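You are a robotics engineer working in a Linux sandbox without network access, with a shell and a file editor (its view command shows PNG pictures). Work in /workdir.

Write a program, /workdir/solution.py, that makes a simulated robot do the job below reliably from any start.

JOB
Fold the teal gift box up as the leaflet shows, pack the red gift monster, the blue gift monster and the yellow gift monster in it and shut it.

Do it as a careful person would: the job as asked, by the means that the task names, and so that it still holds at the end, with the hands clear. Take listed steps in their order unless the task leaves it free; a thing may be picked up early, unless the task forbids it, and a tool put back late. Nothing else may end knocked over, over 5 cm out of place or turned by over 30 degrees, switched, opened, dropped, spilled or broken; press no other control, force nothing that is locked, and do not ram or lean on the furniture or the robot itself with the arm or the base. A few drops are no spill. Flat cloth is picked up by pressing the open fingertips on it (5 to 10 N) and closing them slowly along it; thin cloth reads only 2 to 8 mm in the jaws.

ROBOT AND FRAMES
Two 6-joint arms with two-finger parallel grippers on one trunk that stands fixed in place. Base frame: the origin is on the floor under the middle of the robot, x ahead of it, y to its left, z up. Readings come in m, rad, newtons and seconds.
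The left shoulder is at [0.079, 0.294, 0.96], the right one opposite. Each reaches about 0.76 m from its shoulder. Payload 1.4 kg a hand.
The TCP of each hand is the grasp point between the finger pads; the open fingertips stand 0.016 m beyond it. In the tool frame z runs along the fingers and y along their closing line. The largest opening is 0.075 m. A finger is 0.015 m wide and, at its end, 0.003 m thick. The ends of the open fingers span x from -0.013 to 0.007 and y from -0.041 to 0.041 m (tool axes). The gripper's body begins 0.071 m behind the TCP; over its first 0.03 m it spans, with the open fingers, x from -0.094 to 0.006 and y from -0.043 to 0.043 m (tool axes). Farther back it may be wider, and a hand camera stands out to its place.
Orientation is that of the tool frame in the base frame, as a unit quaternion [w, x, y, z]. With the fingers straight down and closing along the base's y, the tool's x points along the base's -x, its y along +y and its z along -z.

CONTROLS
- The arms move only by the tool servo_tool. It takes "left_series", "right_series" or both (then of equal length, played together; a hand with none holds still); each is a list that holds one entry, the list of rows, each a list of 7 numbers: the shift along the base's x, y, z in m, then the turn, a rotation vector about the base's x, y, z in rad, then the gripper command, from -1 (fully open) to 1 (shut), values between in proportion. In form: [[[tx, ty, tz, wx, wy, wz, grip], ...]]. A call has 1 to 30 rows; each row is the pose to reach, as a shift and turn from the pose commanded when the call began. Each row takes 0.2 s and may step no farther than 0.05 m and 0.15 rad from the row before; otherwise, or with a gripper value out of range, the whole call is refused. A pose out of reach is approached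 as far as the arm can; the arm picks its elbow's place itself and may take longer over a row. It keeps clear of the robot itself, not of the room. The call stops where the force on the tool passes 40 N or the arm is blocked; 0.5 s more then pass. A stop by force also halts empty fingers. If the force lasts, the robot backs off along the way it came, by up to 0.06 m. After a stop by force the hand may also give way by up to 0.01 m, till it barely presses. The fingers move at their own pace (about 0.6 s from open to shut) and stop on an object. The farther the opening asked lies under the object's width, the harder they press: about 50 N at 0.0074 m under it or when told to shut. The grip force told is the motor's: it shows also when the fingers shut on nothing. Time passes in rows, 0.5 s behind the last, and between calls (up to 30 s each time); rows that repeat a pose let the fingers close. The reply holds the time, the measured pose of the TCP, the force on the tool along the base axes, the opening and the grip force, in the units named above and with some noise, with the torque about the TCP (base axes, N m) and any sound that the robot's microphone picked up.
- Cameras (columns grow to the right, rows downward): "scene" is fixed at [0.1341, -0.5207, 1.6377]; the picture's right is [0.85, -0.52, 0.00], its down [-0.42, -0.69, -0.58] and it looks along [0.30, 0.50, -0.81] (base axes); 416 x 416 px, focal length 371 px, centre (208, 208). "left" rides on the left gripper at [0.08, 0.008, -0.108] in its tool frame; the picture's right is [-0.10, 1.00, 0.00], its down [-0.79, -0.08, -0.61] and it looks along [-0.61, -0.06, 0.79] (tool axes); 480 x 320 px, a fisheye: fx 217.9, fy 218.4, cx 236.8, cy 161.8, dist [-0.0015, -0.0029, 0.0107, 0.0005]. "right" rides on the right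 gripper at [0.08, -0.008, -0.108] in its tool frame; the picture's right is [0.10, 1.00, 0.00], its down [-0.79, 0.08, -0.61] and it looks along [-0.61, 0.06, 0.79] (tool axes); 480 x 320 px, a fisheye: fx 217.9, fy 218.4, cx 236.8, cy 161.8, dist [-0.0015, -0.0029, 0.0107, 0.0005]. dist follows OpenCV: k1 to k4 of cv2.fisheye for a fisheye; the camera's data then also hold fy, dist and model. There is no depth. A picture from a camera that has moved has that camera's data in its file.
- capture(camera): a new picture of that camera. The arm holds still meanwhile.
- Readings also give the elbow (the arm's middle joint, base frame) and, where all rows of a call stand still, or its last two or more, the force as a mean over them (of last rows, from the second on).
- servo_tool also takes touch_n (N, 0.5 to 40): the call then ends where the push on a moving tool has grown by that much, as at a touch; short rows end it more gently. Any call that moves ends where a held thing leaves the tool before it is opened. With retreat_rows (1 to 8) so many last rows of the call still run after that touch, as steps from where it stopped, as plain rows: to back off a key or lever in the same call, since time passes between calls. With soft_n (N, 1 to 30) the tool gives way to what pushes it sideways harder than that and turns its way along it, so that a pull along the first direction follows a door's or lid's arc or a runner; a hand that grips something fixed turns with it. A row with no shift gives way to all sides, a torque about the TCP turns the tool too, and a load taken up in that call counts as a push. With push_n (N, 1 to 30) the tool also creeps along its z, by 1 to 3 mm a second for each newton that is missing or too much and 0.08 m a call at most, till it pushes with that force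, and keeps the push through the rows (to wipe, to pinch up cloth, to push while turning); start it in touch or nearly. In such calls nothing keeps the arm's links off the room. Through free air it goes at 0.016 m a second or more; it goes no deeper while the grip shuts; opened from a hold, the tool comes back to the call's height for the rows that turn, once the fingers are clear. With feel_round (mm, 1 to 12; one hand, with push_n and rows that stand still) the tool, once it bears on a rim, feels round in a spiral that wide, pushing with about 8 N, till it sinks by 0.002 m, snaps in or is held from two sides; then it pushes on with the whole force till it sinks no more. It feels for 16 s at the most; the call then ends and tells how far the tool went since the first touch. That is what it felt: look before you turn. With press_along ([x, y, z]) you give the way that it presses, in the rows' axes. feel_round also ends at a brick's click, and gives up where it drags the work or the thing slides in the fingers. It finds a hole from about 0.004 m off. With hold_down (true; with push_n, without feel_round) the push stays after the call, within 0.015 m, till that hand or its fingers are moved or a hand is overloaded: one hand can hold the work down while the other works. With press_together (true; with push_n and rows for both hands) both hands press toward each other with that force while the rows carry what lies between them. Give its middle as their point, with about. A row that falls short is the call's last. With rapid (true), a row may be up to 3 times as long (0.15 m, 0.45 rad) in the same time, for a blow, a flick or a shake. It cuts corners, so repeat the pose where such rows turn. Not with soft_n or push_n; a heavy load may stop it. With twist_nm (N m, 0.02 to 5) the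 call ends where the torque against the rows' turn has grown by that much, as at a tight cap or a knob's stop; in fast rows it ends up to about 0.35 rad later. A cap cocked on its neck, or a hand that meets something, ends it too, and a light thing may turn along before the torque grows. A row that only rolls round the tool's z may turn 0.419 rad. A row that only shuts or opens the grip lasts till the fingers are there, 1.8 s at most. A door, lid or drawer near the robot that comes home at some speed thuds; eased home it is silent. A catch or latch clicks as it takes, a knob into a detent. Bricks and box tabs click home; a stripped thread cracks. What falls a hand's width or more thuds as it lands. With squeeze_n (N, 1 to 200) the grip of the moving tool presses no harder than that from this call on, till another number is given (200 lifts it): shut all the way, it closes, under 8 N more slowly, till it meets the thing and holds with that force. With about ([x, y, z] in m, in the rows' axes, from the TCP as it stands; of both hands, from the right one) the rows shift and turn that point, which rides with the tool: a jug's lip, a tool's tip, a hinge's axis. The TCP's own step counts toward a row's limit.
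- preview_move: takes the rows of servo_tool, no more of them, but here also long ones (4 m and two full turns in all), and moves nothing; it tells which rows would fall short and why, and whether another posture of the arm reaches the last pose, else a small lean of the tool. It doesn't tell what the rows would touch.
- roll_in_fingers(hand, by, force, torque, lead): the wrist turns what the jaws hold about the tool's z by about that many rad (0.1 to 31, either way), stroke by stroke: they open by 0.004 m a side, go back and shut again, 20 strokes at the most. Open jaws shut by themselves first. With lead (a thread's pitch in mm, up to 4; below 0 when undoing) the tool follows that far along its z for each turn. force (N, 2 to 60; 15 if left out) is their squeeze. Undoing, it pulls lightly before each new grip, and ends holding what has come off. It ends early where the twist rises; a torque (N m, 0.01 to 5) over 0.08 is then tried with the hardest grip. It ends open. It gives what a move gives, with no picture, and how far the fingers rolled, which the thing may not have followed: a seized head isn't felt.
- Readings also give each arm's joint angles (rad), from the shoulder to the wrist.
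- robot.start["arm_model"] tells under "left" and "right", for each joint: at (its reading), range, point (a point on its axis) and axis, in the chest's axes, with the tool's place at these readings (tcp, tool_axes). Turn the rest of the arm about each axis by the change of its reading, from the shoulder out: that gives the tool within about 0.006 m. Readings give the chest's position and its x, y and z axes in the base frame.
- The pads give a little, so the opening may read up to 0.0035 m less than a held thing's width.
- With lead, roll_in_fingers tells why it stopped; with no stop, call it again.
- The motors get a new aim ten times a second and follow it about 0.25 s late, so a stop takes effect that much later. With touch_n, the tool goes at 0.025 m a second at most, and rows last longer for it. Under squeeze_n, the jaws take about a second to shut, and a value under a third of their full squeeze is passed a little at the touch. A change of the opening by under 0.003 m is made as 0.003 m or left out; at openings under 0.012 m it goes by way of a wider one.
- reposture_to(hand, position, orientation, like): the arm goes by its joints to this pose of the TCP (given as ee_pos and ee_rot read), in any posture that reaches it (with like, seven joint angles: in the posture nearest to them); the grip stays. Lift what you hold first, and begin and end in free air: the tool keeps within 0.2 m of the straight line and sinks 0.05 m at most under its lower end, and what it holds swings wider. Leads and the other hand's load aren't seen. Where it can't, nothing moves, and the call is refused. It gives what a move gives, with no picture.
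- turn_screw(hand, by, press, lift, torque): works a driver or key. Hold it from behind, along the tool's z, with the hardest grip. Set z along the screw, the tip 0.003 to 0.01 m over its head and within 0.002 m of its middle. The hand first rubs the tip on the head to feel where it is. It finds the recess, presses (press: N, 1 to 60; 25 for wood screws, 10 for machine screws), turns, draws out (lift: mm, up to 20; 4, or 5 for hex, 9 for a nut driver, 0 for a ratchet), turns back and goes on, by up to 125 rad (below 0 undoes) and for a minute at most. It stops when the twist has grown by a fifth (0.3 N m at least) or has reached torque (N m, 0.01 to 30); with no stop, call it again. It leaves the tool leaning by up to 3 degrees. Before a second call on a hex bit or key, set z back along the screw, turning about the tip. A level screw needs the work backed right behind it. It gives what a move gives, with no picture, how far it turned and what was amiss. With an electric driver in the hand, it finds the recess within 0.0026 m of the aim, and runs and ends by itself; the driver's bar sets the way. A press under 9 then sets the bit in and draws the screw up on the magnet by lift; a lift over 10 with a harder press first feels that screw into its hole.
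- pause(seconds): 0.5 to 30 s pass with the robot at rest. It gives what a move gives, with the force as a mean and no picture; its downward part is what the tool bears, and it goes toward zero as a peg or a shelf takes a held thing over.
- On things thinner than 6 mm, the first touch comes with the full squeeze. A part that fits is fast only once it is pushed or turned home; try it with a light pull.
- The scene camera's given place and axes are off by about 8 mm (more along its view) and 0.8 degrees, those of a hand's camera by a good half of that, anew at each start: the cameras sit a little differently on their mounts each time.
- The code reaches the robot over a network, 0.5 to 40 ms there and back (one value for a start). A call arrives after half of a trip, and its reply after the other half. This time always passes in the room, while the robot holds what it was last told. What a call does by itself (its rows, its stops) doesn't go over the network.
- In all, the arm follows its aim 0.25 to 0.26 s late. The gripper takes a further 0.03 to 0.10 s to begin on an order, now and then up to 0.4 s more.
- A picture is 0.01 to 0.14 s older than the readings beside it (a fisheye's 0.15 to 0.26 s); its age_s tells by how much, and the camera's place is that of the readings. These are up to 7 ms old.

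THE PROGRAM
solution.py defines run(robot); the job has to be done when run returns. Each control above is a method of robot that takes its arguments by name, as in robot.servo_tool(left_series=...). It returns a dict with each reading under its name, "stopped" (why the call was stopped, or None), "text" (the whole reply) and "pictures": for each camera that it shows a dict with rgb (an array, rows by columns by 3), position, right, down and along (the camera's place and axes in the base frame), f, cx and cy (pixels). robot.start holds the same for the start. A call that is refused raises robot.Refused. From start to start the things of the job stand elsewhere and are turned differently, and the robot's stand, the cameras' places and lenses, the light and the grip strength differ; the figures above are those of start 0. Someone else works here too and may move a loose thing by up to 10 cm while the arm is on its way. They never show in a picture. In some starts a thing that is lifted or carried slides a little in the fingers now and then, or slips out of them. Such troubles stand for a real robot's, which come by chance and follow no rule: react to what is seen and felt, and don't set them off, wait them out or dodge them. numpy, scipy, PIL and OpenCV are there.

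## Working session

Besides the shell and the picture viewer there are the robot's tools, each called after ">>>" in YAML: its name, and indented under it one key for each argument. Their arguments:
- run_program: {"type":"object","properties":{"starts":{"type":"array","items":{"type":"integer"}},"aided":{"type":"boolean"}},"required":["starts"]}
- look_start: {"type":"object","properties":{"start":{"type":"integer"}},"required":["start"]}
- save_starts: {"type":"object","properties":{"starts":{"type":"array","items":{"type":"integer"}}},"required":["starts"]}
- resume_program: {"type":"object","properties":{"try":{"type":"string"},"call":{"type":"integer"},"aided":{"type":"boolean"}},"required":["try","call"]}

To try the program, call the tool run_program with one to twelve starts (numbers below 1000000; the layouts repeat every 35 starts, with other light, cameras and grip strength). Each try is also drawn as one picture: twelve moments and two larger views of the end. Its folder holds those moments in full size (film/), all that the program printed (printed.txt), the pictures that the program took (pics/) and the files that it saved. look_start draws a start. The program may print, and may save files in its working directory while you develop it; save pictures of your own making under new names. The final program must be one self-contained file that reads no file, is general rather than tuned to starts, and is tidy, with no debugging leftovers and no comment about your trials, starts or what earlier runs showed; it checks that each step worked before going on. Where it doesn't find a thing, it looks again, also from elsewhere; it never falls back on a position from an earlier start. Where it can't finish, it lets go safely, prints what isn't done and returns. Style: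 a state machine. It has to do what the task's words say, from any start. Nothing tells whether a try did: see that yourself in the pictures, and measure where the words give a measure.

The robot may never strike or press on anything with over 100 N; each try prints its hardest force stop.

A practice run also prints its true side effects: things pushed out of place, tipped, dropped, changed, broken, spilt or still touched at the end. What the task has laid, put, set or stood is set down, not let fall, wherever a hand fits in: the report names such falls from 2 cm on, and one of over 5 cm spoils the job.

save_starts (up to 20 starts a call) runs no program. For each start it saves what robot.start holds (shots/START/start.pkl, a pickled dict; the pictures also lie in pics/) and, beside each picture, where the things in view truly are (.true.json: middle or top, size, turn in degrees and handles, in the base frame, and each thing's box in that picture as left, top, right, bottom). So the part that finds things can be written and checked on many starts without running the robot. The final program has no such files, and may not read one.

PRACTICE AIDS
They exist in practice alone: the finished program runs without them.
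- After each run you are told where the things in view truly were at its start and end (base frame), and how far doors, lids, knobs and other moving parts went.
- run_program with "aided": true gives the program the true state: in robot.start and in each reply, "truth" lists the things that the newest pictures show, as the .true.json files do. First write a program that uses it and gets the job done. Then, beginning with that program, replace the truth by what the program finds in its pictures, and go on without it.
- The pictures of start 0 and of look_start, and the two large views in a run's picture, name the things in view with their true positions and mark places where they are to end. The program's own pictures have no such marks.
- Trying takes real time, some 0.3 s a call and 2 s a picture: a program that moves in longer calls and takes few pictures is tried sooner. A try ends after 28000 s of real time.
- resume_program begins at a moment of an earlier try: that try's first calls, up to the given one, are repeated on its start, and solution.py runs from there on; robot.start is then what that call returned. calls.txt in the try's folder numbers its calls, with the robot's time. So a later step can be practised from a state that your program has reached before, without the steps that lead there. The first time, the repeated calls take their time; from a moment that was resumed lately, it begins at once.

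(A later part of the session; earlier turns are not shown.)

```bash
cd /workdir; ls; wc -l src/*.py; cat ed.py; cat s.sh; cat st.sh
```

```text
build.sh
dev.py
dry.py
ed.py
lg.py
o.sh
old
pics
runs
s.sh
sheet.py
shots
solution.py
src
st.sh
start0
tmp
view.py
   108 src/a_geom.py
   284 src/b_arm.py
   122 src/c_box.py
   210 src/d_sight.py
   221 src/e_eyes.py
   124 src/f_table.py
   793 src/g_job.py
     8 src/h_run.py
   110 src/z_dev.py
  1980 total
def sub(f,a,b,n=1):
    f='/workdir/src/'+f+'.py'; s=open(f).read(); assert s.count(a)>=1,(f,a); assert n!=1 or s.count(a)==1,(f,a,s.count(a)); open(f,'w').write(s.replace(a,b))
def cut(f,a,b,new):
    """Replace from the start of a up to (not including) b."""
    f='/workdir/src/'+f+'.py'; s=open(f).read(); assert s.count(a)==1,(a,s.count(a)); i=s.index(a); j=s.index(b,i+1) if b else len(s); open(f,'w').write(s[:i]+new+s[j:])
#!/bin/sh
# summary of a run: the chain of states, with halts
for d in /workdir/runs/$1*; do echo "#### $(basename $d)"; grep -E "^==|HALT|ODD|Error" $d/out.txt | awk '/^== END/{print "\n" $0;next} /^==/{sub(/^== /,""); sub(/ after call /,"@"); sub(/ t=.*/,""); gsub(/ left/,"L"); gsub(/ right/,"R"); gsub(/ front/,"f"); gsub(/ back/,"b"); printf "%s ",$0; next} {sub(/^ +/,""); printf "[%s] ", substr($0,1,90)}' | cut -c1-${2:-900}; done
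#!/bin/sh
# st.sh run_start 'state regex' 'angles to keep' : the lines of these states
awk "/^== /{n=0} /^== ($2)/{n=1} n==1" runs/$1/out.txt | grep -vE "^[0-9 ]+(READY|MON)" | python3 -c "
import sys,re
keep='$3'.split()
for l in sys.stdin:
    l=l.rstrip(); l=re.sub(r' ([A-Z]+)[=:]\S+',lambda m:m[0] if m[1] in keep else '',l); l=l.replace(' t0','').replace('after call ','@'); print(l[:${4:-170}])"
```

```bash
cd /workdir; sed -n 1,420p src/g_job.py
```

```text
# ---------------------------------------------------------------- the job


def rest(most):
    """The angle to which a crease springs back from the most that it was bent."""
    return max(0.0, 0.61 * most - 10)


def crease(B, name, s):
    """A frame on the crease of a panel that hangs on the flat part of the box, with the panel toward s times x."""
    _, (x, y), out, _ = PANELS[name]
    return B.sub(rot(z=np.degrees(np.arctan2(s * out[1], s * out[0]))), (x, y + 12 * ("wing" in name), MID))


def swung(s, angle, r, off=0):
    """In a crease's frame, the place r from the crease and off behind the panel."""
    return s * (r * cos(angle) + off * sin(angle)), 0, r * sin(angle) - off * cos(angle)


# The stages of the job: where the box usually stands for each, and its steps.
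STAGES = {(428, 125, -83): ("raise_sides", "press_side", "fold_ear"),
          (428, 125, -84): ("tip_forward", "front_wall", "seat"),
          (340, 120, -90): ("raise_wing left", "press_wing left"),
          (340, 125, -90): ("raise_wing right", "press_wing right"),
          (400, 50, 0): ("back_wall", "lid_flap", "pack", "shut", "press_lid")}


def stage_of(step):
    return next((place for place, steps in STAGES.items() if " ".join(step).startswith(steps)), None)


WHY = []  # dev


SPOTS = np.array([(-40, 32, 0), (36, 32, 0), (-40, -22, 0), (36, -22, 0)])    # for the monsters, clear of the wings and the flap


class Job(Seer):
    """The state machine. Each state is a method; "inspect" follows every one that names no other, and checks its work."""

    def __init__(self, robot):
        super().__init__(robot)
        self.stage, self.goal, self.leeway, self.lean = None, None, 0, 0
        self.tucked, self.latched, self.tries = frozenset(), False, Counter()

    def hands(self, name):
        """This hand and the other."""
        return self.arms[::1 if name == "left" else -1]

    def step(self, state, *about):
        return getattr(self, state)(*about) or ("inspect",)

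    def advance(self, state):
        """Runs one state and gives the next."""
        self.tries[state] += state != ("inspect",)
        if self.tries[state] > {"push": 25, "drag": 30}.get(state[0], 7):
            return "give_up",
        try:
            return self.step(*state)
        except (Halt, self.robot.Refused) as trouble:
            print("   HALT", self.robot.n, trouble)  # dev
            self.tries[state] += state == ("inspect",)
            self.back_off()
            return ("inspect",) if self.table else ("survey",)

    def give_up(self):
        left = [colour for colour in COLOURS if colour not in self.packed]
        print(f"Not done: the step '{' '.join(self.todo())}' and all that follow it; not packed: {', '.join(left) or 'none'}; the box is not shut.")

    def rep(self, tag, *arms, **k):
        self.robot and rep(self, tag, *arms, **k)

    def note(self, *a):
        note(self, *a)

    def note_monsters(self):
        note_monsters(self)

    def back_off(self):
        """Lets go and draws both hands back along their fingers, then up."""
        for arm in self.arms:
            arm.relax()
        for back, up in (0, 0), (40, 15), (20, 90):
            paths = {}
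            for arm in self.arms:
                tool = arm.pose(arm.goal)
                way = Way(WORLD, tool((0, 0, 16 - back)) + (0, 0, up), tool.R, max(arm.gap, (OPEN if arm.opening < 20 else 56) * (arm.opening > 1)), slack=30, stay=2 * (not up))
                if tool.p[2] < TABLE + 190 and arm.can([way]):
                    paths[arm] = way
            with suppress(Halt, self.robot.Refused):
                self.move(paths)

    def todo(self):
        """The first step that is not done."""
        angles, hands = self.box.angles, ("left", "right")
        if not self.latched:
            steps = [(("raise_sides",), min(angles["left side"], angles["right side"]) < 25)]
            steps += [(("press_side", hand), angles[hand + " side"] < 76) for hand in hands]
            steps += [(("fold_ear", hand, end), (hand, end) not in self.tucked or angles[f"{hand} {end} ear"] < 40)
                      for hand in hands for end in ("front", "back")]
            steps += [(("tip_forward",), angles["front wall"] < 14), (("front_wall",), angles["front wall"] < 80), (("seat",), True)]
        elif angles["back wall"] < 22:
            steps = [((step, hand), angles[hand + " lid wing"] < enough) for hand in hands for step, enough in (("raise_wing", 25), ("press_wing", 85))]
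            steps += [(("back_wall",), True)]
        else:
            steps = [(("lid_flap",), angles["lid flap"] < 40)] + [(("pack", colour), colour not in self.packed) for colour in COLOURS]
            steps += [(("shut",), angles["back wall"] + angles["lid"] < 150), (("press_lid",), angles["back wall"] + angles["lid"] < 176), (("done",), True)]
        return next(step for step, open_yet in steps if open_yet)

    def rehearse(self, step):
        """A twin that has been through this step, with the hands as upright as their reach allows; or None."""
        if self.table.overhang(self.box, "front wall" if step[0] == "tip_forward" else "base") > 45 * ("wing" in step[0]):
            return None
        for lean in 0, 0.5, 1:
            twin = self.twin()
            twin.lean = lean
            try:
                twin.step(*step)
                twin.box = twin.hoped
                twin.to_lookout(self.LOOKOUTS[0])
                return twin
            except Halt as e:
                WHY.append((step, str(e)))

    def workable(self, place):
        """Whether the steps of this stage can be done with the box at that place."""
        twin, stage = self.twin(), stage_of(self.todo())
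        twin.box = twin.hoped = self.box.moved(place)
        while twin and stage_of(twin.todo()) == stage:
            twin = twin.rehearse(twin.todo())
        return bool(twin)

    def best_place(self):
        """The workable place with room round it that is nearest to the usual one for this stage."""
        shifts = np.array(list(product(range(-60, 91, 15), range(-40, 161, 15), range(-20, 41, 10))))
        places = stage_of(self.todo()) + shifts
        costs = norm(shifts * (1, 0.7, 1.5)) + self.table.crowding(self.box, places)
        for place in places[costs.argsort()[:400]]:
            if all(self.workable(place + off) for off in ((6, 6, 0), (-6, -6, 0))):
                return place
        raise Halt("there is no room to go on")

    def inspect(self):
        """Looks at the box and chooses the next step; the box is moved first if it lies badly for that."""
        self.look()
        step = self.todo()
        if step[0] == "done":
            return step
        if stage_of(step) != self.stage:
            self.stage, self.goal, self.leeway = stage_of(step), self.best_place(), 33
        off = self.box.place - self.goal
        if np.hypot(norm(off[:2]), 3 * wrap(off[2])) < self.leeway:
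            twin = self.rehearse(step)
            if twin:
                self.lean, self.leeway = twin.lean, max(self.leeway, 55)
                return ("study",) if self.sightings else step
            self.goal = self.best_place()
        self.leeway += 2
        return ("push",) if self.box.angles["left side"] < 25 else ("drag",)

    # ------------------------------------------------------------ getting to know the table

    def survey(self):
        L, R = self.arms
        if not self.sightings:
            self.sight_blank([eye.picture(self.robot.start, self.arms) for eye in self.eyes])
        for left, right in (((5, 10, -70, 240, 0), (-10, 10, 70, 240, 0)), ((30, 5, 0, 210), (-35, 10, 0, 210)),
                            ((10, 40, 55, 190), (-30, 35, -55, 200)), ((40, 25, -40, 170), (-45, 5, 20, 200))):
            middle = np.clip(self.box.frame((0, 60, 0)), (380, 80, 0), (500, 250, TABLE))
            aside = np.interp(right[0], (-30, -10), (middle[1] - 110, -130))
            self.move({L: self.gaze(L, middle + (0, 50, 0), *left), R: self.gaze(R, np.r_[middle[0], aside, TABLE], *right)}, hold=3)
            self.sight_blank(self.capture(L, R, scene=True))
        if len(self.sightings) < 3:
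            return "survey",
        calibrate(self.eyes, self.sightings)
        self.box = self.hoped = self.sightings[-1][0]
        self.table = Table([picture for _, pictures in self.sightings for picture in pictures], self.box)
        L.table = R.table = self.table
        print("table", vars(self.table))  # dev
        if self.table.tray is None:
            self.table = None
            return "survey",

    def study(self):
        """Calibrates the hands on the flat blank, in postures like those of the work."""
        L, R = self.arms
        for left, right in (((50, 15, 0, 130), (-50, 15, 0, 130)), ((15, 0, -85, 150), (-15, 5, 70, 150)), ((10, -10, 10, 130), (-15, 0, -20, 130)),
                            ((15, 35, 60, 150), (-25, 35, -50, 150)), ((60, 30, -15, 150), (-60, 25, 15, 150))):
            with suppress(Halt):
                self.move({arm: self.gaze(arm, self.box.frame((110 * arm.side, 20, 0)), *view) for arm, view in ((L, left), (R, right))}, hold=3)
                self.sight_blank(self.capture(L, R))
        calibrate(self.eyes, self.sightings)
        self.note("calibrated", self.sightings[-1][0], [])
        self.box = self.hoped = self.sightings[-1][0]
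        self.sightings = []

    # ------------------------------------------------------------ moving the box

    @staticmethod
    def park(arm):
        """Where this hand is out of the other one's way."""
        return Way(WORLD, (330, 50 - 330 * arm.side, 940), aim(yaw=-90), step=46)

    def nearest(self, point):
        """The arms, the one on this point's side first."""
        return self.arms[::1 if point[1] > 0 else -1]

    def push(self):
        """A fingertip on the table pushes the flat blank toward its goal."""
        def tip(arm, at, high=0, **k):
            x, y = at[:2] - arm.shoulder
            R = aim(0, np.interp(np.hypot(x, y), (250, 330, 430, 540, 610), (-20, -8, 0, 20, 40)), 0, np.degrees(np.arctan2(y, x)) - 90)
            return Way(WORLD, (*at[:2], TABLE + high), R, 0, slack=15, **k)

        def ways(arm, push, steps, level=0):
            down, places = placed(self.box.place, LANDINGS[push]), placed(self.box.place, PUSHED[push, :steps + 1])
            tips = placed(places, CONTACTS[push])
            along = unit(np.diff([down, *tips], axis=0) * (1, 1, 0))
            return ([tip(arm, down, 70), tip(arm, down, 20, step=25), tip(arm, down, step=6), tip(arm, down, push=(0, 0, -2.5), rows=2)]
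                    + [tip(arm, at, level, push=3 * way - (0, 0, 2.5), step=18) for at, way in zip(tips, along)]
                    + [tip(arm, tips[-1], level, rows=3), tip(arm, tips[-1] - 5 * along[-1], 15), tip(arm, tips[-1], 80)])
        pushes = self.table.pushes(self.box, self.goal, [arm.shoulder for arm in self.arms])
        arm, push, steps = self.first_able(ways, ((arm, push, steps) for push, steps in pushes[:40] for arm in self.nearest(placed(self.box.place, LANDINGS[push]))))
        self.move({other: self.park(other) for other in self.arms if other is not arm})
        self.ready({arm: ways(arm, push, steps)[0]})
        self.expect(place=placed(self.box.place, PUSHED[push, steps]))
        self.move({arm: ways(arm, push, steps)[1:4]})
        self.rep(f"down {CONTACTS[push]} {PUSHED[push, steps].round()} -> {self.hoped.place.round()} goal {self.goal}", arm)
        path = ways(arm, push, steps, arm.pose()((0, 0, 16))[2] - TABLE)
        self.move({arm: path[4:-3]})
        self.rep("pushed", arm)
        self.move({arm: path[-3:]})

    @staticmethod
    def first_able(ways, choices):
        """The first of the choices, each led by an arm, whose ways that arm can go."""
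        for choice in choices:
            if choice[0].can(ways(*choice)):
                return choice
        raise Halt("neither hand can get at it")

    def drag(self):
        """A hand takes a side wall from above and drags the box toward its goal."""
        def ways(arm, s, pitch, roll, share, slack=1):
            name = "left side" if s < 0 else "right side"
            wall, angle = self.box.frame.inverse() @ self.box.panel(name), self.box.angles[name]

            def grip(place, out=0, **k):
                return Way(on_table(*place), wall((s * (89 + 25 + out), 0, MID)), aim(-s * (90 - angle), pitch, roll), slack=slack, **k)
            places = route[:max(2, int(len(route) * share))] + self.box.place - route[0]
            return ([grip(places[0], 65, gap=36), grip(places[0], step=15), grip(places[0], gap=0, stay=2)] + [grip(place) for place in places[1:]]
                    + [grip(places[-1], stay=1), grip(places[-1], gap=36, stay=2), grip(places[-1], 70)])
        route = self.table.route(self.box, self.goal)
        choice = self.first_able(ways, ((arm, s, pitch, roll, share) for share in (1, 0.6, 0.3) for pitch in (0, 15, -15, 30)
                                        for arm in self.arms for s in (arm.side, -arm.side) for roll in (0, 180)))
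        arm, share = choice[0], choice[-1]
        self.move({other: self.park(other) for other in self.arms if other is not arm})
        self.ready({arm: ways(*choice)[0]})
        self.expect(place=route[max(2, int(len(route) * share)) - 1])
        path = ways(*choice, slack=10)
        self.move({arm: path[1:3]})
        self.rep(f"taken {choice[1:]} -> {self.hoped.place.round()}", arm)
        self.gripped(arm)
        self.move({arm: path[3:-2]}, laden=True)
        self.settle(arm, within=6, tries=1)
        self.rep("dragged", arm)
        self.move({arm: path[-2:]})

    # ------------------------------------------------------------ sides and ears

    def scoop(self):
        """The left hand gets the flat blank's edge between its fingers. One pad lifts the edge by its corner, while
        the right hand holds the blank; it then turns so that its other corner goes under."""
        L, R = self.arms
        B, holder, corner = self.box.frame, aim(-30, 12), (-6, 0, 16)

        def pad(at, tilt, pitch, yaw, push=0, down=0, **k):
            return Way(B, at, aim(tilt, pitch, 0, yaw), OPEN, 1, (push, 0, -down), corner, **k)
        B = self.ready({L: pad((-152, 6, 30), 5, -4, -8), R: Way(B, (120, 0, 30), holder, 0)})
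        self.move({R: [Way(B, (120, 6, 3), holder, step=6), Way(B, (120, 6, 3), holder, push=(0, 0, -18), rows=3)],
                   L: [pad((-150, 6, 0), 5, -4, -8, 0, 1, step=6, stay=2), pad((-138, 6, 0), 5, -4, -8, 7, 2, rows=4)]})
        self.rep("push", L, R)
        c = B.local(L.pose()((-6, OPEN / 2, 16))) + (0, 0, 21)
        for way in [pad(c, 5, -4, -8, 7, rows=6), pad(c, 5, 35, -8, 7, turn=5), pad(c, 15, 35, 4, 6, turn=5), pad(c, 32, 35, 4, 4.3, turn=5), pad(c, 49, 35, 2, 3, turn=5),
                    pad(c + (10, 0, -3), 57, 29, 0, 1, turn=5), pad(c + (22, 0, -6), 64, 15, 0, turn=5)]:
            self.move({L: way})
            self.rep(f"scoop {B.local(L.pose()((-6, OPEN / 2, 16))).round()}", L)
        self.move({L: Way(L.pose(L.goal), (0, 0, 16), EYE, 0, rows=4)}, hold=2)
        self.rep("grip", L)
        self.gripped(L)
        self.move({R: [Way(B, (120, 6, 10), holder, rows=3), Way(B, (190, 0, 110), aim(-45, 15), OPEN)]})
        self.move({L: Way(B, (-106, 0, 50), aim(64, 15), step=15)}, laden=True)

    def raise_sides(self):
        """The left hand lifts the blank by one side, the right hand takes the other, and both bend them up."""
        L, R = self.arms
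        slant, bent = {L: 15, R: 25 + 15 * self.lean}, self.box.angles["left side"]

        def on_side(arm, angle, high=0, r=0, **k):
            r = r + 20 + 3 * arm.side
            return Way(self.box.frame, (arm.side * (89 + r * cos(angle)), 0, high + MID + r * sin(angle)), aim(-arm.side * (90 - angle), slant[arm]), **k)
        if bent < 25:
            self.scoop()
            bent = 0
        else:
            self.ready({L: on_side(L, bent, r=70, gap=30)})
            self.move({L: [on_side(L, bent, step=15), on_side(L, bent, gap=0, stay=2)]})
            self.gripped(L)
        B, under = self.box.frame, aim(-64, slant[R])
        self.expect({"left side": 46, "right side": 46})
        self.move({L: on_side(L, bent + 10, 130, step=15), R: Way(B, (170, 0, 63), under, OPEN, -1)}, laden=True)
        self.move({R: Way(B, (108, 0, 33), under, OPEN, -1, step=15)})
        self.rep("under", L, R)
        self.move({L: on_side(L, bent + 18, 45, step=12), R: on_side(R, 26, 45, finger=-1, step=4)})
        self.rep("level", L, R)
        self.move({L: on_side(L, bent + 26, 45, rows=4), R: on_side(R, 26, 45, gap=0, finger=-1, rows=5)}, hold=2)
        self.rep("grip", L, R)
        first = {L: bent + 26, R: 26}
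        self.move({arm: [on_side(arm, first[arm] + (96 - first[arm]) * k, 45 * min(1, 1.6 * (1 - k))) for k in np.linspace(0.1, 1, 10)] for arm in self.arms})
        self.rep("both", L, R)
        self.move({arm: [on_side(arm, angle) for angle in np.linspace(89, 55, 5)] + [on_side(arm, 52, gap=30, rows=2), on_side(arm, 52, r=55)] for arm in self.arms})

    @staticmethod
    def gripped(arm, least=1):
        if arm.opening < least:
            raise Halt(f"the {arm.name} hand is empty")

    def hover(self, at, R):
        return Way(self.box.frame, (*at, CARD + 65), R, 0)

    def hold(self, at, R, force=12):
        B, at = self.box.frame, np.array([*at, CARD])
        return [Way(B, at + (0, 0, 22), R, step=25), Way(B, at, R, step=6), Way(B, at, R, push=(0, 0, -force), rows=3)]

    @staticmethod
    def let_go(arm):
        f = arm.pose(arm.goal)
        return [Way(WORLD, f((0, 0, 16)), f.R, rows=2), Way(WORLD, f((0, 0, 16)) + (0, 0, 75), f.R)]

    def insist(self, arm, way, along, beyond=0):
        """Pushes ever harder along this direction, till the hand is so far beyond the way-point."""
        for more in 0.5, 0.6, 0.8, 1:
            if self.robot and -arm.error() @ along < beyond:
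                way.push = way.push + more * along
                self.move({arm: way}, hold=1)
                self.rep("insisted", arm)

    def press_side(self, hand):
        arm, other = self.hands(hand)
        s, name, r, top = arm.side, hand + " side", 37, 160
        start, spot = self.box.angles[name], ((-s * 25, 0), aim(s * 35, 15 + 20 * self.lean * (s < 0)))

        def at(angle, r=r, off=0, force=0, **k):
            B, push = self.box.frame, force * np.array([-s * sin(angle), 0, cos(angle)]) - (0, 0, force / 4)
            return Way(B, B.local(self.box.panel(name, angle)((s * (89 + r), 0, -off))), aim(-s * 48, 15 + 15 * self.lean * (s > 0)), 30, -s, push, **k)
        B = self.ready({other: self.hover(*spot), arm: at(start, 80, 10)})
        self.expect({name: 86, hand + " front ear": -35, hand + " back ear": -35})
        self.move({other: self.hold(*spot), arm: at(start, r, 8, step=15)})
        self.rep("ready", arm, other)
        self.move({arm: [at(a, force=min(5 + (a - 60) / 40, 0.15 * (a - start))) for a in np.linspace(start, 135, 10)]})
        self.rep("135", arm)
        force = 7
        for _ in range(5):
            self.move({arm: at(top, force=force, rows=2)})
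            x, _, z = B.local(arm.pose()((0, -s * arm.opening / 2, 16)))
            angle = np.degrees(np.arctan2(z - MID - 2.5, s * x - 89)) % 360
            self.rep(f"top {angle:.0f}", arm)
            if angle > top - 2:
                break
            force += min(4, 0.8 + 0.2 * (top - angle))
        self.move({arm: [at(a, force=max(0, a - 90) / 12) for a in np.linspace(145, 82, 7)] + [at(78, 80, 10)], other: []})
        self.move({other: self.let_go(other)})

    def fold_ear(self, hand, which):
        arm, other = self.hands(hand)
        s, end, side, ear = arm.side, -1 if which == "front" else 1, hand + " side", f"{hand} {which} ear"
        tilt, pitch = {(-1, -1): (10, 8), (-1, 1): (15, 8 + 8 * self.lean), (1, -1): (12 + 14 * self.lean, 8), (1, 1): (22 + 6 * self.lean, 33 + 10 * self.lean)}[s, end]
        start, flank, spot = self.box.angles[side], -26 if end < 0 else 7, ((-s * 25, 0), aim(s * 35, 15 + 20 * self.lean * (s < 0)))

        def at(angle, lean, gap, off=0, high=0, force=0, near=0, **k):
            B, F = self.box.frame, self.box.bent({side: lean}).panel(ear, angle)
            t = np.interp(angle, (25, 65, 140, 175), (38, 35, 35, 38) if end < 0 else (40, 35, 35, 38))
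            gap = min(gap, t * sin(max(90, angle)) + np.interp(angle, (135, 155, 175), (32, 10, 0)))
            off = off + (end < 0) * np.interp(angle, (0, 30, 75, 120), (0, 9, 9, 0))
            p = F((s * (89 + 46), end * (71 + t), -8 * max(0, cos(angle))))
            push = force * 44 / t * F.R[:, 2] @ B.R * (angle < 100, 1, 0)
            for slant in np.arange(min(pitch, angle / 7.5) if end < 0 else pitch, -20, -2):
                way = Way(B, B.local(p) + (s * off, -end * near, high), aim(-s * tilt, slant), gap, s, push, (flank, 0, -4), **k)
                room = way.tool()([(7, -s * gap / 2, 16), (-10, -s * gap / 2, 16)])[:, 2].min() - TABLE - high - 10
                way.at[2] -= np.clip(room, 0, np.interp(angle, (60, 105), (10, 0)))
                if not meets_trunk(way.tool(), 8):
                    break
            return way
        out = 14 - 58 * sin(min(0, self.box.angles[ear]))
        B = self.ready({other: self.hover(*spot), arm: at(0, start, 30, out, 50, near=18)})
        self.expect({ear: 92})
        self.move({other: self.hold(*spot), arm: at(0, start, 30, out, near=18, step=20, stay=1)})
        self.settle(arm, within=7)
        self.rep("beside", arm)
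        lean = 75 if end < 0 else 83
        self.move({arm: [at(0, start, 30, 20, force=0.4, near=11, step=12), at(0, 89, 30, force=0.9, near=5, step=12), at(15, 89, 30, force=1.3),
                         at(30, 87, 35, force=1.4), at(45, 85, 42, force=1.4), at(60, lean + 4, 56, force=1.4)]})
        self.rep("begun", arm)
        sweep = [at(a, lean, 70, force=1 + a / 140) for a in (75, 90, 105, 120, 135)]
        self.move({arm: sweep})
        self.rep("swept", arm)
        self.insist(arm, sweep[-1], -end * B.R[:, 1], 3)
        shut = at(175, 88 - tilt, 2, rows=2)
        self.move({arm: [at(143, lean, 45, force=2.1), at(150, lean, 30, force=2.2), at(163, 88 - tilt, 15, force=2.4), shut]}, hold=2)
        self.rep("pinched", arm)
        if not self.robot or 4 < arm.opening < 9 and abs(arm.error() @ B.R[:, 1]) < 11:
            self.tucked |= {(hand, which)}
        else:
            self.expect({ear: 30})

        def outside(x, gap, high=0, **k):
            return Way(B, (s * x, B.local(shut.at)[1], 48 + high), B.R.T @ shut.R, gap, -s, point=(flank, 0, -4), **k)
        self.move({arm: [outside(93, 20), outside(91, OPEN, rows=4, stay=1), outside(100, OPEN, 10), outside(105, OPEN, 50)]})
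```

```bash
cd /workdir; sed -n 420,800p src/g_job.py
```

```text
        self.move({arm: [outside(93, 20), outside(91, OPEN, rows=4, stay=1), outside(100, OPEN, 10), outside(105, OPEN, 50)]})
        self.move({other: self.let_go(other)})

    # ------------------------------------------------------------ front wall

    def take_wall(self, arm, grip):
        """Grips a standing wall from above; gives the box's frame."""
        B = self.ready({arm: grip(self.box.frame, 65, gap=36)})
        self.move({arm: [grip(B, step=15), grip(B, gap=0, stay=2)]})
        self.rep("taken", arm)
        self.gripped(arm)
        return B

    def tip_forward(self):
        """Tips the box over its front crease, so that the front wall stays up a little."""
        L = self.left

        def grip(F, high=0, angle=0, **k):
            way = Way(F.turned(rot(x=angle), np.array([0, -74, 0])), (-55, 71, 22 + high), aim(0, 0, -90), **k)
            way.push = np.array([0, 0, -min(3.0, angle / 5)])
            return way
        self.move({self.right: self.park(self.right)})
        B = self.take_wall(L, grip)
        self.expect({"front wall": 20})
        self.move({L: [grip(B, 0, a, turn=5) for a in np.linspace(0, 54, 11)[1:]]}, laden=True)
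        self.rep("tipped", L)
        self.move({L: [grip(B, 0, a) for a in np.linspace(54, 0, 8)[1:]] + [grip(B, gap=36, stay=2), grip(B, 70)]})

    def on_front(self, wall, top=0, fold=0, y=-176):
        """The place on the inner wall, in the box's axes, where the left hand works."""
        return self.box.frame.local(self.box.bent({"front wall": wall, "wall top": top, "inner wall": fold}).panel("inner wall")((-25, y, 0)))

    def roll_wall(self, holder):
        """Stands the front wall up, first with one finger and then with the other, which goes on to roll its top inward."""
        L, R = self.arms
        start = self.box.angles["front wall"]

        def lift(wall, force, gap=OPEN, off=(0, 0, 0), step=12, **k):
            at = self.on_front(wall, 2 * force, 2 * force) + (0, 0, -np.interp(wall, (20, 30), (14, 20))) + off
            return Way(self.box.frame, at, aim(15, 0, -90), gap, -1, (0, force, 0), step=step, **k)

        def over(wall, top, fold, gap, push=(0, 0), off=(0, 0, 0), step=10, **k):
            total = wall + top + fold
            edge = self.on_front(wall, top, fold) + (0, -5, -11)
            face = self.on_front(wall, top, fold, -166) + (0, np.interp(total, (150, 210), (-2.5, 0)), 0)
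            at = edge + (face - edge) * np.clip((total - 85) / 30, 0, 1) + off
            return Way(self.box.frame, at, aim(15, 0, -90), gap, 1, (0, *push), step=step, **k)
        self.ready({R: self.hover(*holder), L: lift(start, 0, off=(0, -7, 80), step=40)})
        self.move({R: self.hold(*holder), L: lift(start, 0, off=(0, -7, 0), step=15)})
        self.settle(L, within=7)
        self.rep("ready", L, R)
        self.move({L: [lift(start, 0.5, off=(0, 2, 0), stay=1), lift(30, 1), lift(40, 1.1), lift(50, 1.3), lift(60, 1.5), lift(72, 1.7, 60),
                       lift(85, 2, 45), lift(90, 3, 45, stay=1)]})
        self.rep("first", L)
        self.move({L: [lift(70, 1.2, 40), lift(55, 0.5, 40), lift(42, 0, 40, (0, -10, 0)), lift(42, 0, 40, (0, -10, 40), stay=1),
                       over(40, 0, 0, 0, off=(0, -10, 30), stay=1), over(40, 0, 0, 0, off=(0, -10, -3), step=15)]})
        self.rep("second", L)
        self.move({L: [over(41, 0, 0, 0, (0.6, 0), (0, 2, -3), stay=1), over(50, 2, 1, 0, (0.9, 0), (0, 1, -2)), over(60, 3, 2, 0, (1.2, 0)),
                       over(76, 4, 4, 15, (1.7, 0)), over(90, 8, 7, 40, (3.2, -1))]})
        self.rep("upright", L)
        self.move({L: [over(91, 18, 13, 55, (5, -3)), over(91, 36, 12, 70, (4, -3.6)), over(91, 55, 11, 75, (2.8, -4))]})
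        self.rep("up", L)
        self.move({L: [over(90, 75, 10, 75, (1.5, -4.5)), over(89, 88, 14, 75, (0.5, -6.3))]})
        self.rep("level", L)
        self.move({L: [over(85, 90, 32, 75, (-0.8, -7.2)), over(78, 90, 52, 65, (-1.5, -6.3)), over(82, 90, 60, 45, (-1, -5), rows=2)]})
        self.rep("over", L)

    def prop_wall(self, holder):
        """Stands up a front wall that is rolled already with one finger, and brings the other down on its inner wall."""
        L, R = self.arms
        start = self.box.angles["front wall"]

        def prop(wall, force=0, gap=OPEN, pitch=30, off=(0, 0, 0), down=0, **k):
            at = self.box.frame.local(self.box.panel("front wall", wall)((-25, -112, 0))) + off
            return Way(self.box.frame, at, aim(15, pitch, -90), gap, -1, (0, force, -down), **k)
        self.ready({R: self.hover(*holder), L: prop(start, off=(0, -22, 70))})
        self.move({R: self.hold(*holder), L: prop(start, off=(0, -22, 0), step=15)})
        self.rep("ready", L, R)
        self.move({L: [prop(start, off=(0, -8, 0), step=10), prop(70, 2, step=8), prop(90, 5, step=6, stay=1), prop(90, 5, 44, rows=3)]})
        self.rep("propped", L)
        self.move({L: [prop(90, 4, 42, 0, (0, 0, -4), 3, turn=5), prop(90, 2, 42, 0, (0, 0, -18), 5, rows=3)]})
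        self.rep("over", L)

    def front_wall(self):
        """The left hand rolls the front wall over the ears and pinches it; the right hand presses its tabs home."""
        L, R = self.arms
        rolled = self.box.angles["wall top"] + self.box.angles["inner wall"] > 70
        self.expect({"front wall": 90, "wall top": 82, "inner wall": 97})
        holder = (12, 35), aim(-38, 15 + 12 * self.lean, 40)
        (self.prop_wall if rolled else self.roll_wall)(holder)

        def pinch(gap, z=5, down=0, y=-70.5, **k):
            return Way(self.box.frame, (-27, y, z), aim(19, 0, -90), gap, push=(0, 0, -down), **k)

        def press(z, down=0, x=65, y=-71, **k):
            return Way(self.box.frame, (x, y, z), aim(-41, 2), 0, push=(0, 0, -down), **k)
        for down in 3, 5, 8:
            self.move({L: [pinch(30, 5, down, -63, rows=3, stay=1), pinch(12, 5, 1, rows=2), pinch(0, rows=2)]}, hold=3)
            self.rep(f"pinched {down}", L)
            if L.opening < 9.3:
                break
        self.clicks = 0
        self.move({R: [self.let_go(R)[0], self.hover((60, 35), holder[1]), press(80, x=85, y=10), press(75, x=75), press(64, step=8, stay=1)]})
        self.settle(R, within=4)
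        self.rep("above", R)
        self.move({R: press(53, 7, step=6, rows=2)}, hold=1)
        for gap, down in (11, 9), (12, 14), (14, 18):
            self.move({L: pinch(gap, rows=2), R: press(53, down, rows=2)}, hold=2)
            self.rep(f"press {down}", L, R)
            if self.clicks > 1:
                break
        self.move({L: [pinch(40, stay=2), pinch(40, 80)], R: [press(53, 3, rows=3), press(53, rows=2), press(100)]})
        self.latched = self.clicks > 1 or not self.robot

    def seat(self):
        """Presses the top of the front wall down, till its tabs click."""
        L = self.left

        def at(z, down=0, **k):
            return Way(self.box.frame, (-20, -69.5, z), aim(15, 5), 0, push=(0, 0, -down), **k)
        self.move({self.right: self.park(self.right)})
        self.ready({L: at(100)})
        self.expect({"front wall": 90, "wall top": 82, "inner wall": 97})
        self.move({L: at(65, stay=1)})
        for down in 5, 10, 16:
            self.move({L: at(54, down, step=6, rows=2)}, hold=1)
            self.rep(f"press {down}", L)
            if self.clicks > 1:
                break
        self.move({L: [at(54, rows=3), at(100)]})
        self.latched = self.clicks > 1 or not self.robot

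    # ------------------------------------------------------------ wings, back wall and flap

    def raise_wing(self, hand):
        """The other hand tips the box, so that this one can take the wing by its edge and bend it up."""
        arm, other = self.hands(hand)
        s, name, tip, first, top = arm.side, hand + " lid wing", 14, 30, 92
        slant, B = 23 + 9 * s + 14 * self.lean, self.box.frame

        def grip(F, high=0, **k):
            return Way(F, (-s * 89.5, 15, 26 + high), aim(0, (10 + 20 * self.lean) * (s < 0)), **k)

        def tipped(angle):
            return B.turned(rot(x=angle), np.array([0, -74, 0]))

        def edge(tip, angle, r=22, **k):
            return Way(crease(tipped(tip), name, s), swung(s, angle, r), aim(-s * (90 - angle), slant), **k)

        def under(out, low, **k):
            return Way(crease(tipped(tip), name, s), (s * out, 0, -low), aim(-s * (90 - first), slant), OPEN, -s, **k)
        self.move({arm: edge(tip, 55, 150, gap=60)})
        B = self.take_wall(other, grip)
        self.expect({name: rest(top)})
        self.move({other: grip(tipped(tip), step=10, stay=1)}, laden=True)
        self.rep("tipped", other)
        self.move({arm: [under(75, 26, stay=1), under(22, 32, step=15, stay=1), edge(tip, first, gap=0, finger=-s, rows=5, stay=2)]})
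        self.rep("edge", arm)
        self.gripped(arm)
        path = [(tip * max(0, 1 - (a - first) / 48), a) for a in np.linspace(first, top, 8)[1:]]
        self.move({arm: [edge(*p, turn=12) for p in path], other: [grip(tipped(p[0])) for p in path]})
        self.rep("up", arm, other)
        free = 71
        self.move({arm: [edge(0, a) for a in np.linspace(top, free + 5, 4)[1:]] + [edge(0, free, gap=60, rows=3, stay=1), edge(0, free, 80)]})
        self.move({other: [grip(B, gap=36, stay=2), grip(B, 60)]})

    def press_wing(self, hand):
        arm, other = self.hands(hand)
        s, name, r = arm.side, hand + " lid wing", 33
        start, spot = self.box.angles[name], ((-s * 25 + 40 * self.lean * (s < 0), 195), aim(s * (26 - 4 * s + 12 * self.lean * (s < 0)), 12 - 4 * s + 16 * self.lean))

        def at(angle, r=r, off=0, force=0, **k):
            push = force * np.array([-s * sin(angle), 0, cos(angle)]) - (0, 0, force / 4)
            return Way(crease(self.box.frame, name, s), swung(s, angle, r, off), aim(-s * np.interp(angle, (60, 120), (48, 38)), 15 + 5 * s + 15 * self.lean), 30, -s, push, **k)
        self.ready({other: self.hover(*spot), arm: at(start, 80, 10)})
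        self.expect({name: 94})
        self.move({other: self.hold(*spot, 8), arm: at(start, r + 5, 6, step=15)})
        self.rep("ready", arm)
        self.move({arm: [at(a, force=min(4.5 + (a - 60) / 50, 0.14 * (a - start))) for a in np.linspace(start, 135, 10)]})
        self.rep("135", arm)
        self.move({arm: [at(150, force=6.5), at(165, force=7.5), at(174, force=10, rows=3)]}, hold=1)
        self.rep("top", arm)
        self.move({arm: [at(a, force=max(0, a - 100) / 14) for a in np.linspace(165, 90, 7)] + [at(80, 90, 10)]})
        self.move({other: self.let_go(other)})

    def back_wall(self):
        """The left hand rolls the box over onto its back wall."""
        L, R = self.arms

        def grip(F, high=0, angle=0, **k):
            way = Way(F.turned(rot(x=-angle), np.array([0, 74, 0])), (0, -70, 24 + high), aim(0, 38, 0, -90), **k)
            way.push = np.array([0, 0, -min(2.5, angle / 10)])
            return way
        self.move({R: self.park(R)})
        B = self.take_wall(L, grip)
        self.expect({"back wall": 30})
        self.move({L: [grip(B, 0, a) for a in np.linspace(0, 90, 15)[1:]]}, hold=1, laden=True)
        self.rep("rolled", L)
        self.move({L: [grip(B, 0, a) for a in np.linspace(90, 0, 13)[1:]] + [grip(B, gap=40, stay=2), grip(B, 110)]})

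    def lid_flap(self):
        """The left hand takes the flap from the side and bends it in, holding the lid back meanwhile."""
        L, top = self.left, 120
        wall, lid, start = (self.box.angles[name] for name in ("back wall", "lid", "lid flap"))

        def edge(angle, back=0, r=22, along=-10, **k):
            hinge = crease(self.box.bent({"back wall": wall + back * (25 - wall), "lid": lid - back * lid}).panel("lid"), "lid flap", -1)
            return Way(hinge, np.add(swung(-1, angle, r), (0, along, 0)), aim(90 - angle, 35), turn=12, **k)

        def aloft(*at):
            return Way(self.box.frame, np.add(at, (-40, 0, 50)) if lid > 15 else at, aim(40, 30, 0, -90), OPEN)
        self.ready({L: [aloft(-85, 150, 220), edge(start + 10, 0, 30, -120)]})
        self.expect({"lid flap": rest(top), "lid": lid, "back wall": wall})
        self.move({L: edge(start + 8, step=20, stay=1)})
        self.rep("around", L)
        self.move({L: edge(start + 5, gap=0, rows=4, stay=2)})
        self.rep("edge", L)
        self.gripped(L)
        self.move({L: [edge(start + 5 + (top - start - 5) * k, k) for k in np.linspace(0, 1, 15)[1:]]}, hold=1)
        self.rep("flap in", L)
        free, back = rest(top) + 11, 0.4 * (lid > 15)
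        self.move({L: [edge(top + (free - top) * k, 1 - (1 - back) * k) for k in np.linspace(0, 1, 6)[1:]]
                   + [edge(free, back, gap=60, rows=3, stay=1), edge(free, back, 70, -30), aloft(-100, 240, 210)]})

    # ------------------------------------------------------------ packing and shutting

    def find(self, colour):
        """Looks for a monster: where it was last seen, then on the tray and round it."""
        R, tray = self.right, np.r_[self.table.tray[:2], TABLE]
        targets = [self.monsters.pop(colour, tray), tray, self.box.frame.p, *(tray + (x, y, 0) for y in (100, -80, 300) for x in (-110, 110))]
        for target, view in product(targets, ((0, 8, 0, 230), (-20, 20, 50, 230))):
            with suppress(Halt):
                self.move({R: self.gaze(R, target, *view)}, hold=3)
                self.spot_monsters(self.capture(R))
            if colour in self.monsters:
                return self.monsters[colour]
        raise Halt(f"the {colour} monster is not to be seen")

    def pack(self, colour):
        """The right hand carries a monster into the box, which the left hand's camera watches."""
        L, R = self.arms
        others = np.array([at for name, at in self.monsters.items() if name != colour] + [(0, 0, 0)])
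        spot = max(SPOTS, key=lambda spot: min(44, norm((self.box.frame(spot) - others)[:, :2]).min()))

        def take(high, yaw, lean, **k):
            return Way(WORLD, self.monsters[colour] + (0, 0, 3 + high), aim(0, lean, 0, yaw), point=(-3, 0, 6), margin=-100, **k)

        def put(high, lean, **k):
            return Way(self.box.frame, spot + (0, 0, 21 + high), aim(0, lean, 0, -12), point=(-3, 0, 6), **k)

        def ways(arm, yaw, lean):
            return [take(75, yaw, lean, gap=OPEN, slack=2), take(0, yaw, lean, slack=2), take(80, yaw, lean), put(80, lean), put(0, lean, slack=2)]

        def bother(yaw):
            """How near the open fingers would be to other things, and how far the hand would turn."""
            fingers = on_table(*at[:2], yaw)([(44, 0, 0), (-44, 0, 0), (44, 30, 0), (-44, 30, 0)])[:, None]
            room = min(norm((fingers - self.box.rim())[..., :2]).min(), norm((fingers - others)[..., :2]).min() - 24)
            return 10 * max(0, 12 - room) + abs(wrap(yaw - radial + 90)) + abs(wrap(4 * (yaw - self.table.tray[2]))) / 3
        self.move({L: self.gaze(L, self.box.frame((0, 40, 20)), 45, 10, far=250)})
        if not self.robot:
            self.packed = self.packed | {colour}
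            return self.move({R: [put(80, 25), put(0, 25, slack=2), put(80, 25)]})
        at = self.find(colour)
        if colour in self.packed:
            return None
        radial = np.degrees(np.arctan2(*(at[:2] - R.shoulder)[::-1]))
        yaws = sorted(self.table.tray[2] + np.arange(0, 360, 22.5), key=bother)
        _, yaw, lean = self.first_able(ways, product([R], yaws, (25, 35, 15, 45)))
        self.expect()
        self.move({R: take(75, yaw, lean, gap=OPEN)}, hold=3)
        del self.monsters[colour]
        self.spot_monsters(self.capture(R))
        if colour not in self.monsters or norm(self.monsters[colour] - at) > 20:
            raise Halt(f"the {colour} monster is not where it was")
        self.move({R: take(30, yaw, lean, stay=1)})
        self.settle(R)
        self.move({R: [take(0, yaw, lean, step=10), take(0, yaw, lean, gap=26, stay=4)]})
        self.rep("taken", R)
        self.gripped(R, 26.6)
        try:
            self.move({R: [take(80, yaw, lean, step=25), put(80, lean)]}, hold=2, laden=True)
            self.rep("carried", R)
            self.gripped(R, 26.6)
            if not self.locate(self.capture(L)):
                raise Halt("the box cannot be made out")
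            self.move({R: [put(80, lean), put(42, lean, step=20, stay=1)]}, laden=True)
            self.settle(R)
        except Halt:
            if R.opening > 26.6:
                R.relax()
                self.move({R: [take(80, yaw, lean), take(0, yaw, lean, step=12, stay=1)]})
            raise
        self.move({R: put(0, lean, step=10, stay=1)})
        self.rep("put", R)
        self.move({R: [put(0, lean, gap=56, stay=2), put(90, lean, step=25)]})
        del self.monsters[colour]

    def on_lid(self, wall, lid, d=122, off=0, force=0, drag=0, **k):
        """The left fingertips on the outside of the lid, d from its crease."""
        B, F = self.box.frame, self.box.bent({"back wall": wall, "lid": lid}).panel("lid")
        R = aim(np.interp(wall + lid, (40, 90, 160), (82, 60, 35)), np.interp(wall + lid, (40, 120), (38, 20)), 0, -90)
        return Way(B, B.local(F((0, 123 + d, -off))), R, 0, push=B.R.T @ F.R @ (0, -drag, force), **k)

    def astride(self, lid, d, gap, force, ahead=0, **k):
        """The left hand's front fingertip on the lid, d from its crease, and the other behind the back wall."""
        B, F = self.box.frame, self.box.bent({"back wall": 90, "lid": lid}).panel("lid")
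        tilt = np.interp(lid, (0, 35, 50, 60, 70, 80, 90), (60, 43, 43, 42, 38, 33, 25))
        R = aim(tilt, np.interp(lid, (0, 30), (27, 20)), 0, -90)
        return Way(B, B.local(F((0, 123 + d, 0))), R, gap, -1, B.R.T @ F.R @ (0, 0, force) - (0, ahead, 0), **k)

    def lower_lid(self):
        """The left hand stands the back wall up and leans the lid over the box, which the right hand holds down."""
        L, R = self.arms
        wall, lid = self.box.angles["back wall"], max(0, self.box.angles["lid"])
        share = np.interp(lid, (5, 20), (1, 0.2))    # a lid that is creased already is pushed near its crease

        def weigh(back=0, high=0, force=0, **k):
            return Way(self.box.frame, (82, -20 - back, 51 + high), aim(-66, 5, 0, -90), 0, push=(-force / 7, 0, -force), **k)

        def behind(high):
            first = self.on_lid(wall, lid, 118, 20)
            return Way(WORLD, first.at + self.box.frame.R @ (-30, 36, high), first.R, 0, stay=2 * (not high))
        self.ready({L: behind(np.interp(wall + lid, (30, 90), (110, 30))), R: weigh(0, 60)})
        self.expect({"back wall": 88, "lid": 95, "lid flap": 85})
        self.move({L: [behind(0), self.on_lid(wall, lid, 118, 20, step=20), self.on_lid(wall, lid, 118 * share, 20, step=20)],
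                   R: [weigh(0, 20, stay=1), weigh(step=8), weigh(force=11, rows=3)]})
        self.rep("ready", L, R)
        path = [(wall + (90 - wall) * k, lid, share * np.interp(k, (0, 0.4, 1), (118, 100, 56)), 0.9 * k + 1.3 * k * k) for k in np.linspace(0, 1, 9)]
        self.move({L: [self.on_lid(*at, force=f * (2 - share), drag=0.8 * f * share) for *at, f in path]})
        self.rep("upright", L, R)
        self.move({L: [self.astride(lid + 5 + max(0, 30 - lid) * k, 54 * (share + (1 - share) * k), 70 * k, 3.5 * share, 3.5 * (1 - share)) for k in np.linspace(0.15, 1, 7)]})
        self.rep("leaning", L, R)
        self.move({L: self.astride(max(47, lid + 5), 54, 70, 3.2, rows=2)})
        self.rep("low", L, R)
        self.move({R: [weigh(rows=3), weigh(15, 6, step=10), weigh(100, 15)]})
        self.rep("free", L, R)

    def shut(self):
        """The right hand bends the lid's flap in behind the front wall, and the left hand presses the lid down."""
        L, R = self.arms
        start = self.box.angles["lid flap"]
        self.lower_lid()
        B = self.box.frame

        def steer(flap, force=0, lid=62, off=0, high=0, **k):
            edge = B.local(self.box.bent({"back wall": 90, "lid": lid}).panel("lid flap", flap)((0, 301, 0)))
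            return Way(B, edge + (5, -off, high), aim(-np.interp(flap, (70, 118), (10, 26)), 15, 0, -90), 0, push=(0, force, 0), point=(0, 5, 3), **k)

        def press(lid, force, ahead=0, **k):
            return self.astride(lid, 54, 70, force, ahead, **k)
        self.move({R: steer(start, off=35, stay=1), L: press(59, 3, rows=3)})
        self.rep("before", L, R)
        bend = [steer(start + (118 - start) * k, 6.5 * k, 62 + 3 * k) for k in np.linspace(0, 1, 7)]
        self.move({R: [steer(start, off=10, step=13)] + bend, L: [press(59, 3, rows=3)] + [press(59 + 3 * k, 3, 4.5 * k) for k in np.linspace(0, 1, 7)]}, hold=1)
        self.rep("bent", L, R)
        self.insist(R, bend[-1], B.R[:, 1], -5)
        self.move({R: steer(118, 5.5, 66, rows=3), L: press(72, 10, 3, rows=3)})
        self.rep("near", L, R)
        self.move({R: steer(118, 4, 65, off=4, high=2, rows=3), L: press(80, 15, 2, rows=3)}, hold=1)
        self.rep("in", L, R)
        self.move({R: [steer(118, 2, 65, off=14, high=14, rows=3), steer(118, 0, 65, off=55, high=30, rows=3)], L: [press(84, 14, 1, rows=3), press(88, 10, rows=3)]})
        self.rep("off", L, R)
        self.move({L: press(90, 12, rows=2)}, hold=1)
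        self.rep("pressed", L)
        self.move({L: [press(90, 0, rows=3), Way(B, (0, 80, 150), aim(25, 20, 0, -90), OPEN)]})

    def press_lid(self):
        """Presses down a lid that is in but not home."""
        L = self.left
        self.move({self.right: self.park(self.right)})
        self.ready({L: self.astride(50, 54, 70, 0)})
        self.expect({"back wall": 88, "lid": 95})
        self.move({L: [self.astride(75, 54, 70, 2, step=8), self.astride(92, 54, 70, 14, rows=3, stay=2), self.astride(92, 54, 70, 0, rows=3),
                       Way(self.box.frame, (0, 80, 150), aim(25, 20, 0, -90), OPEN)]})
```

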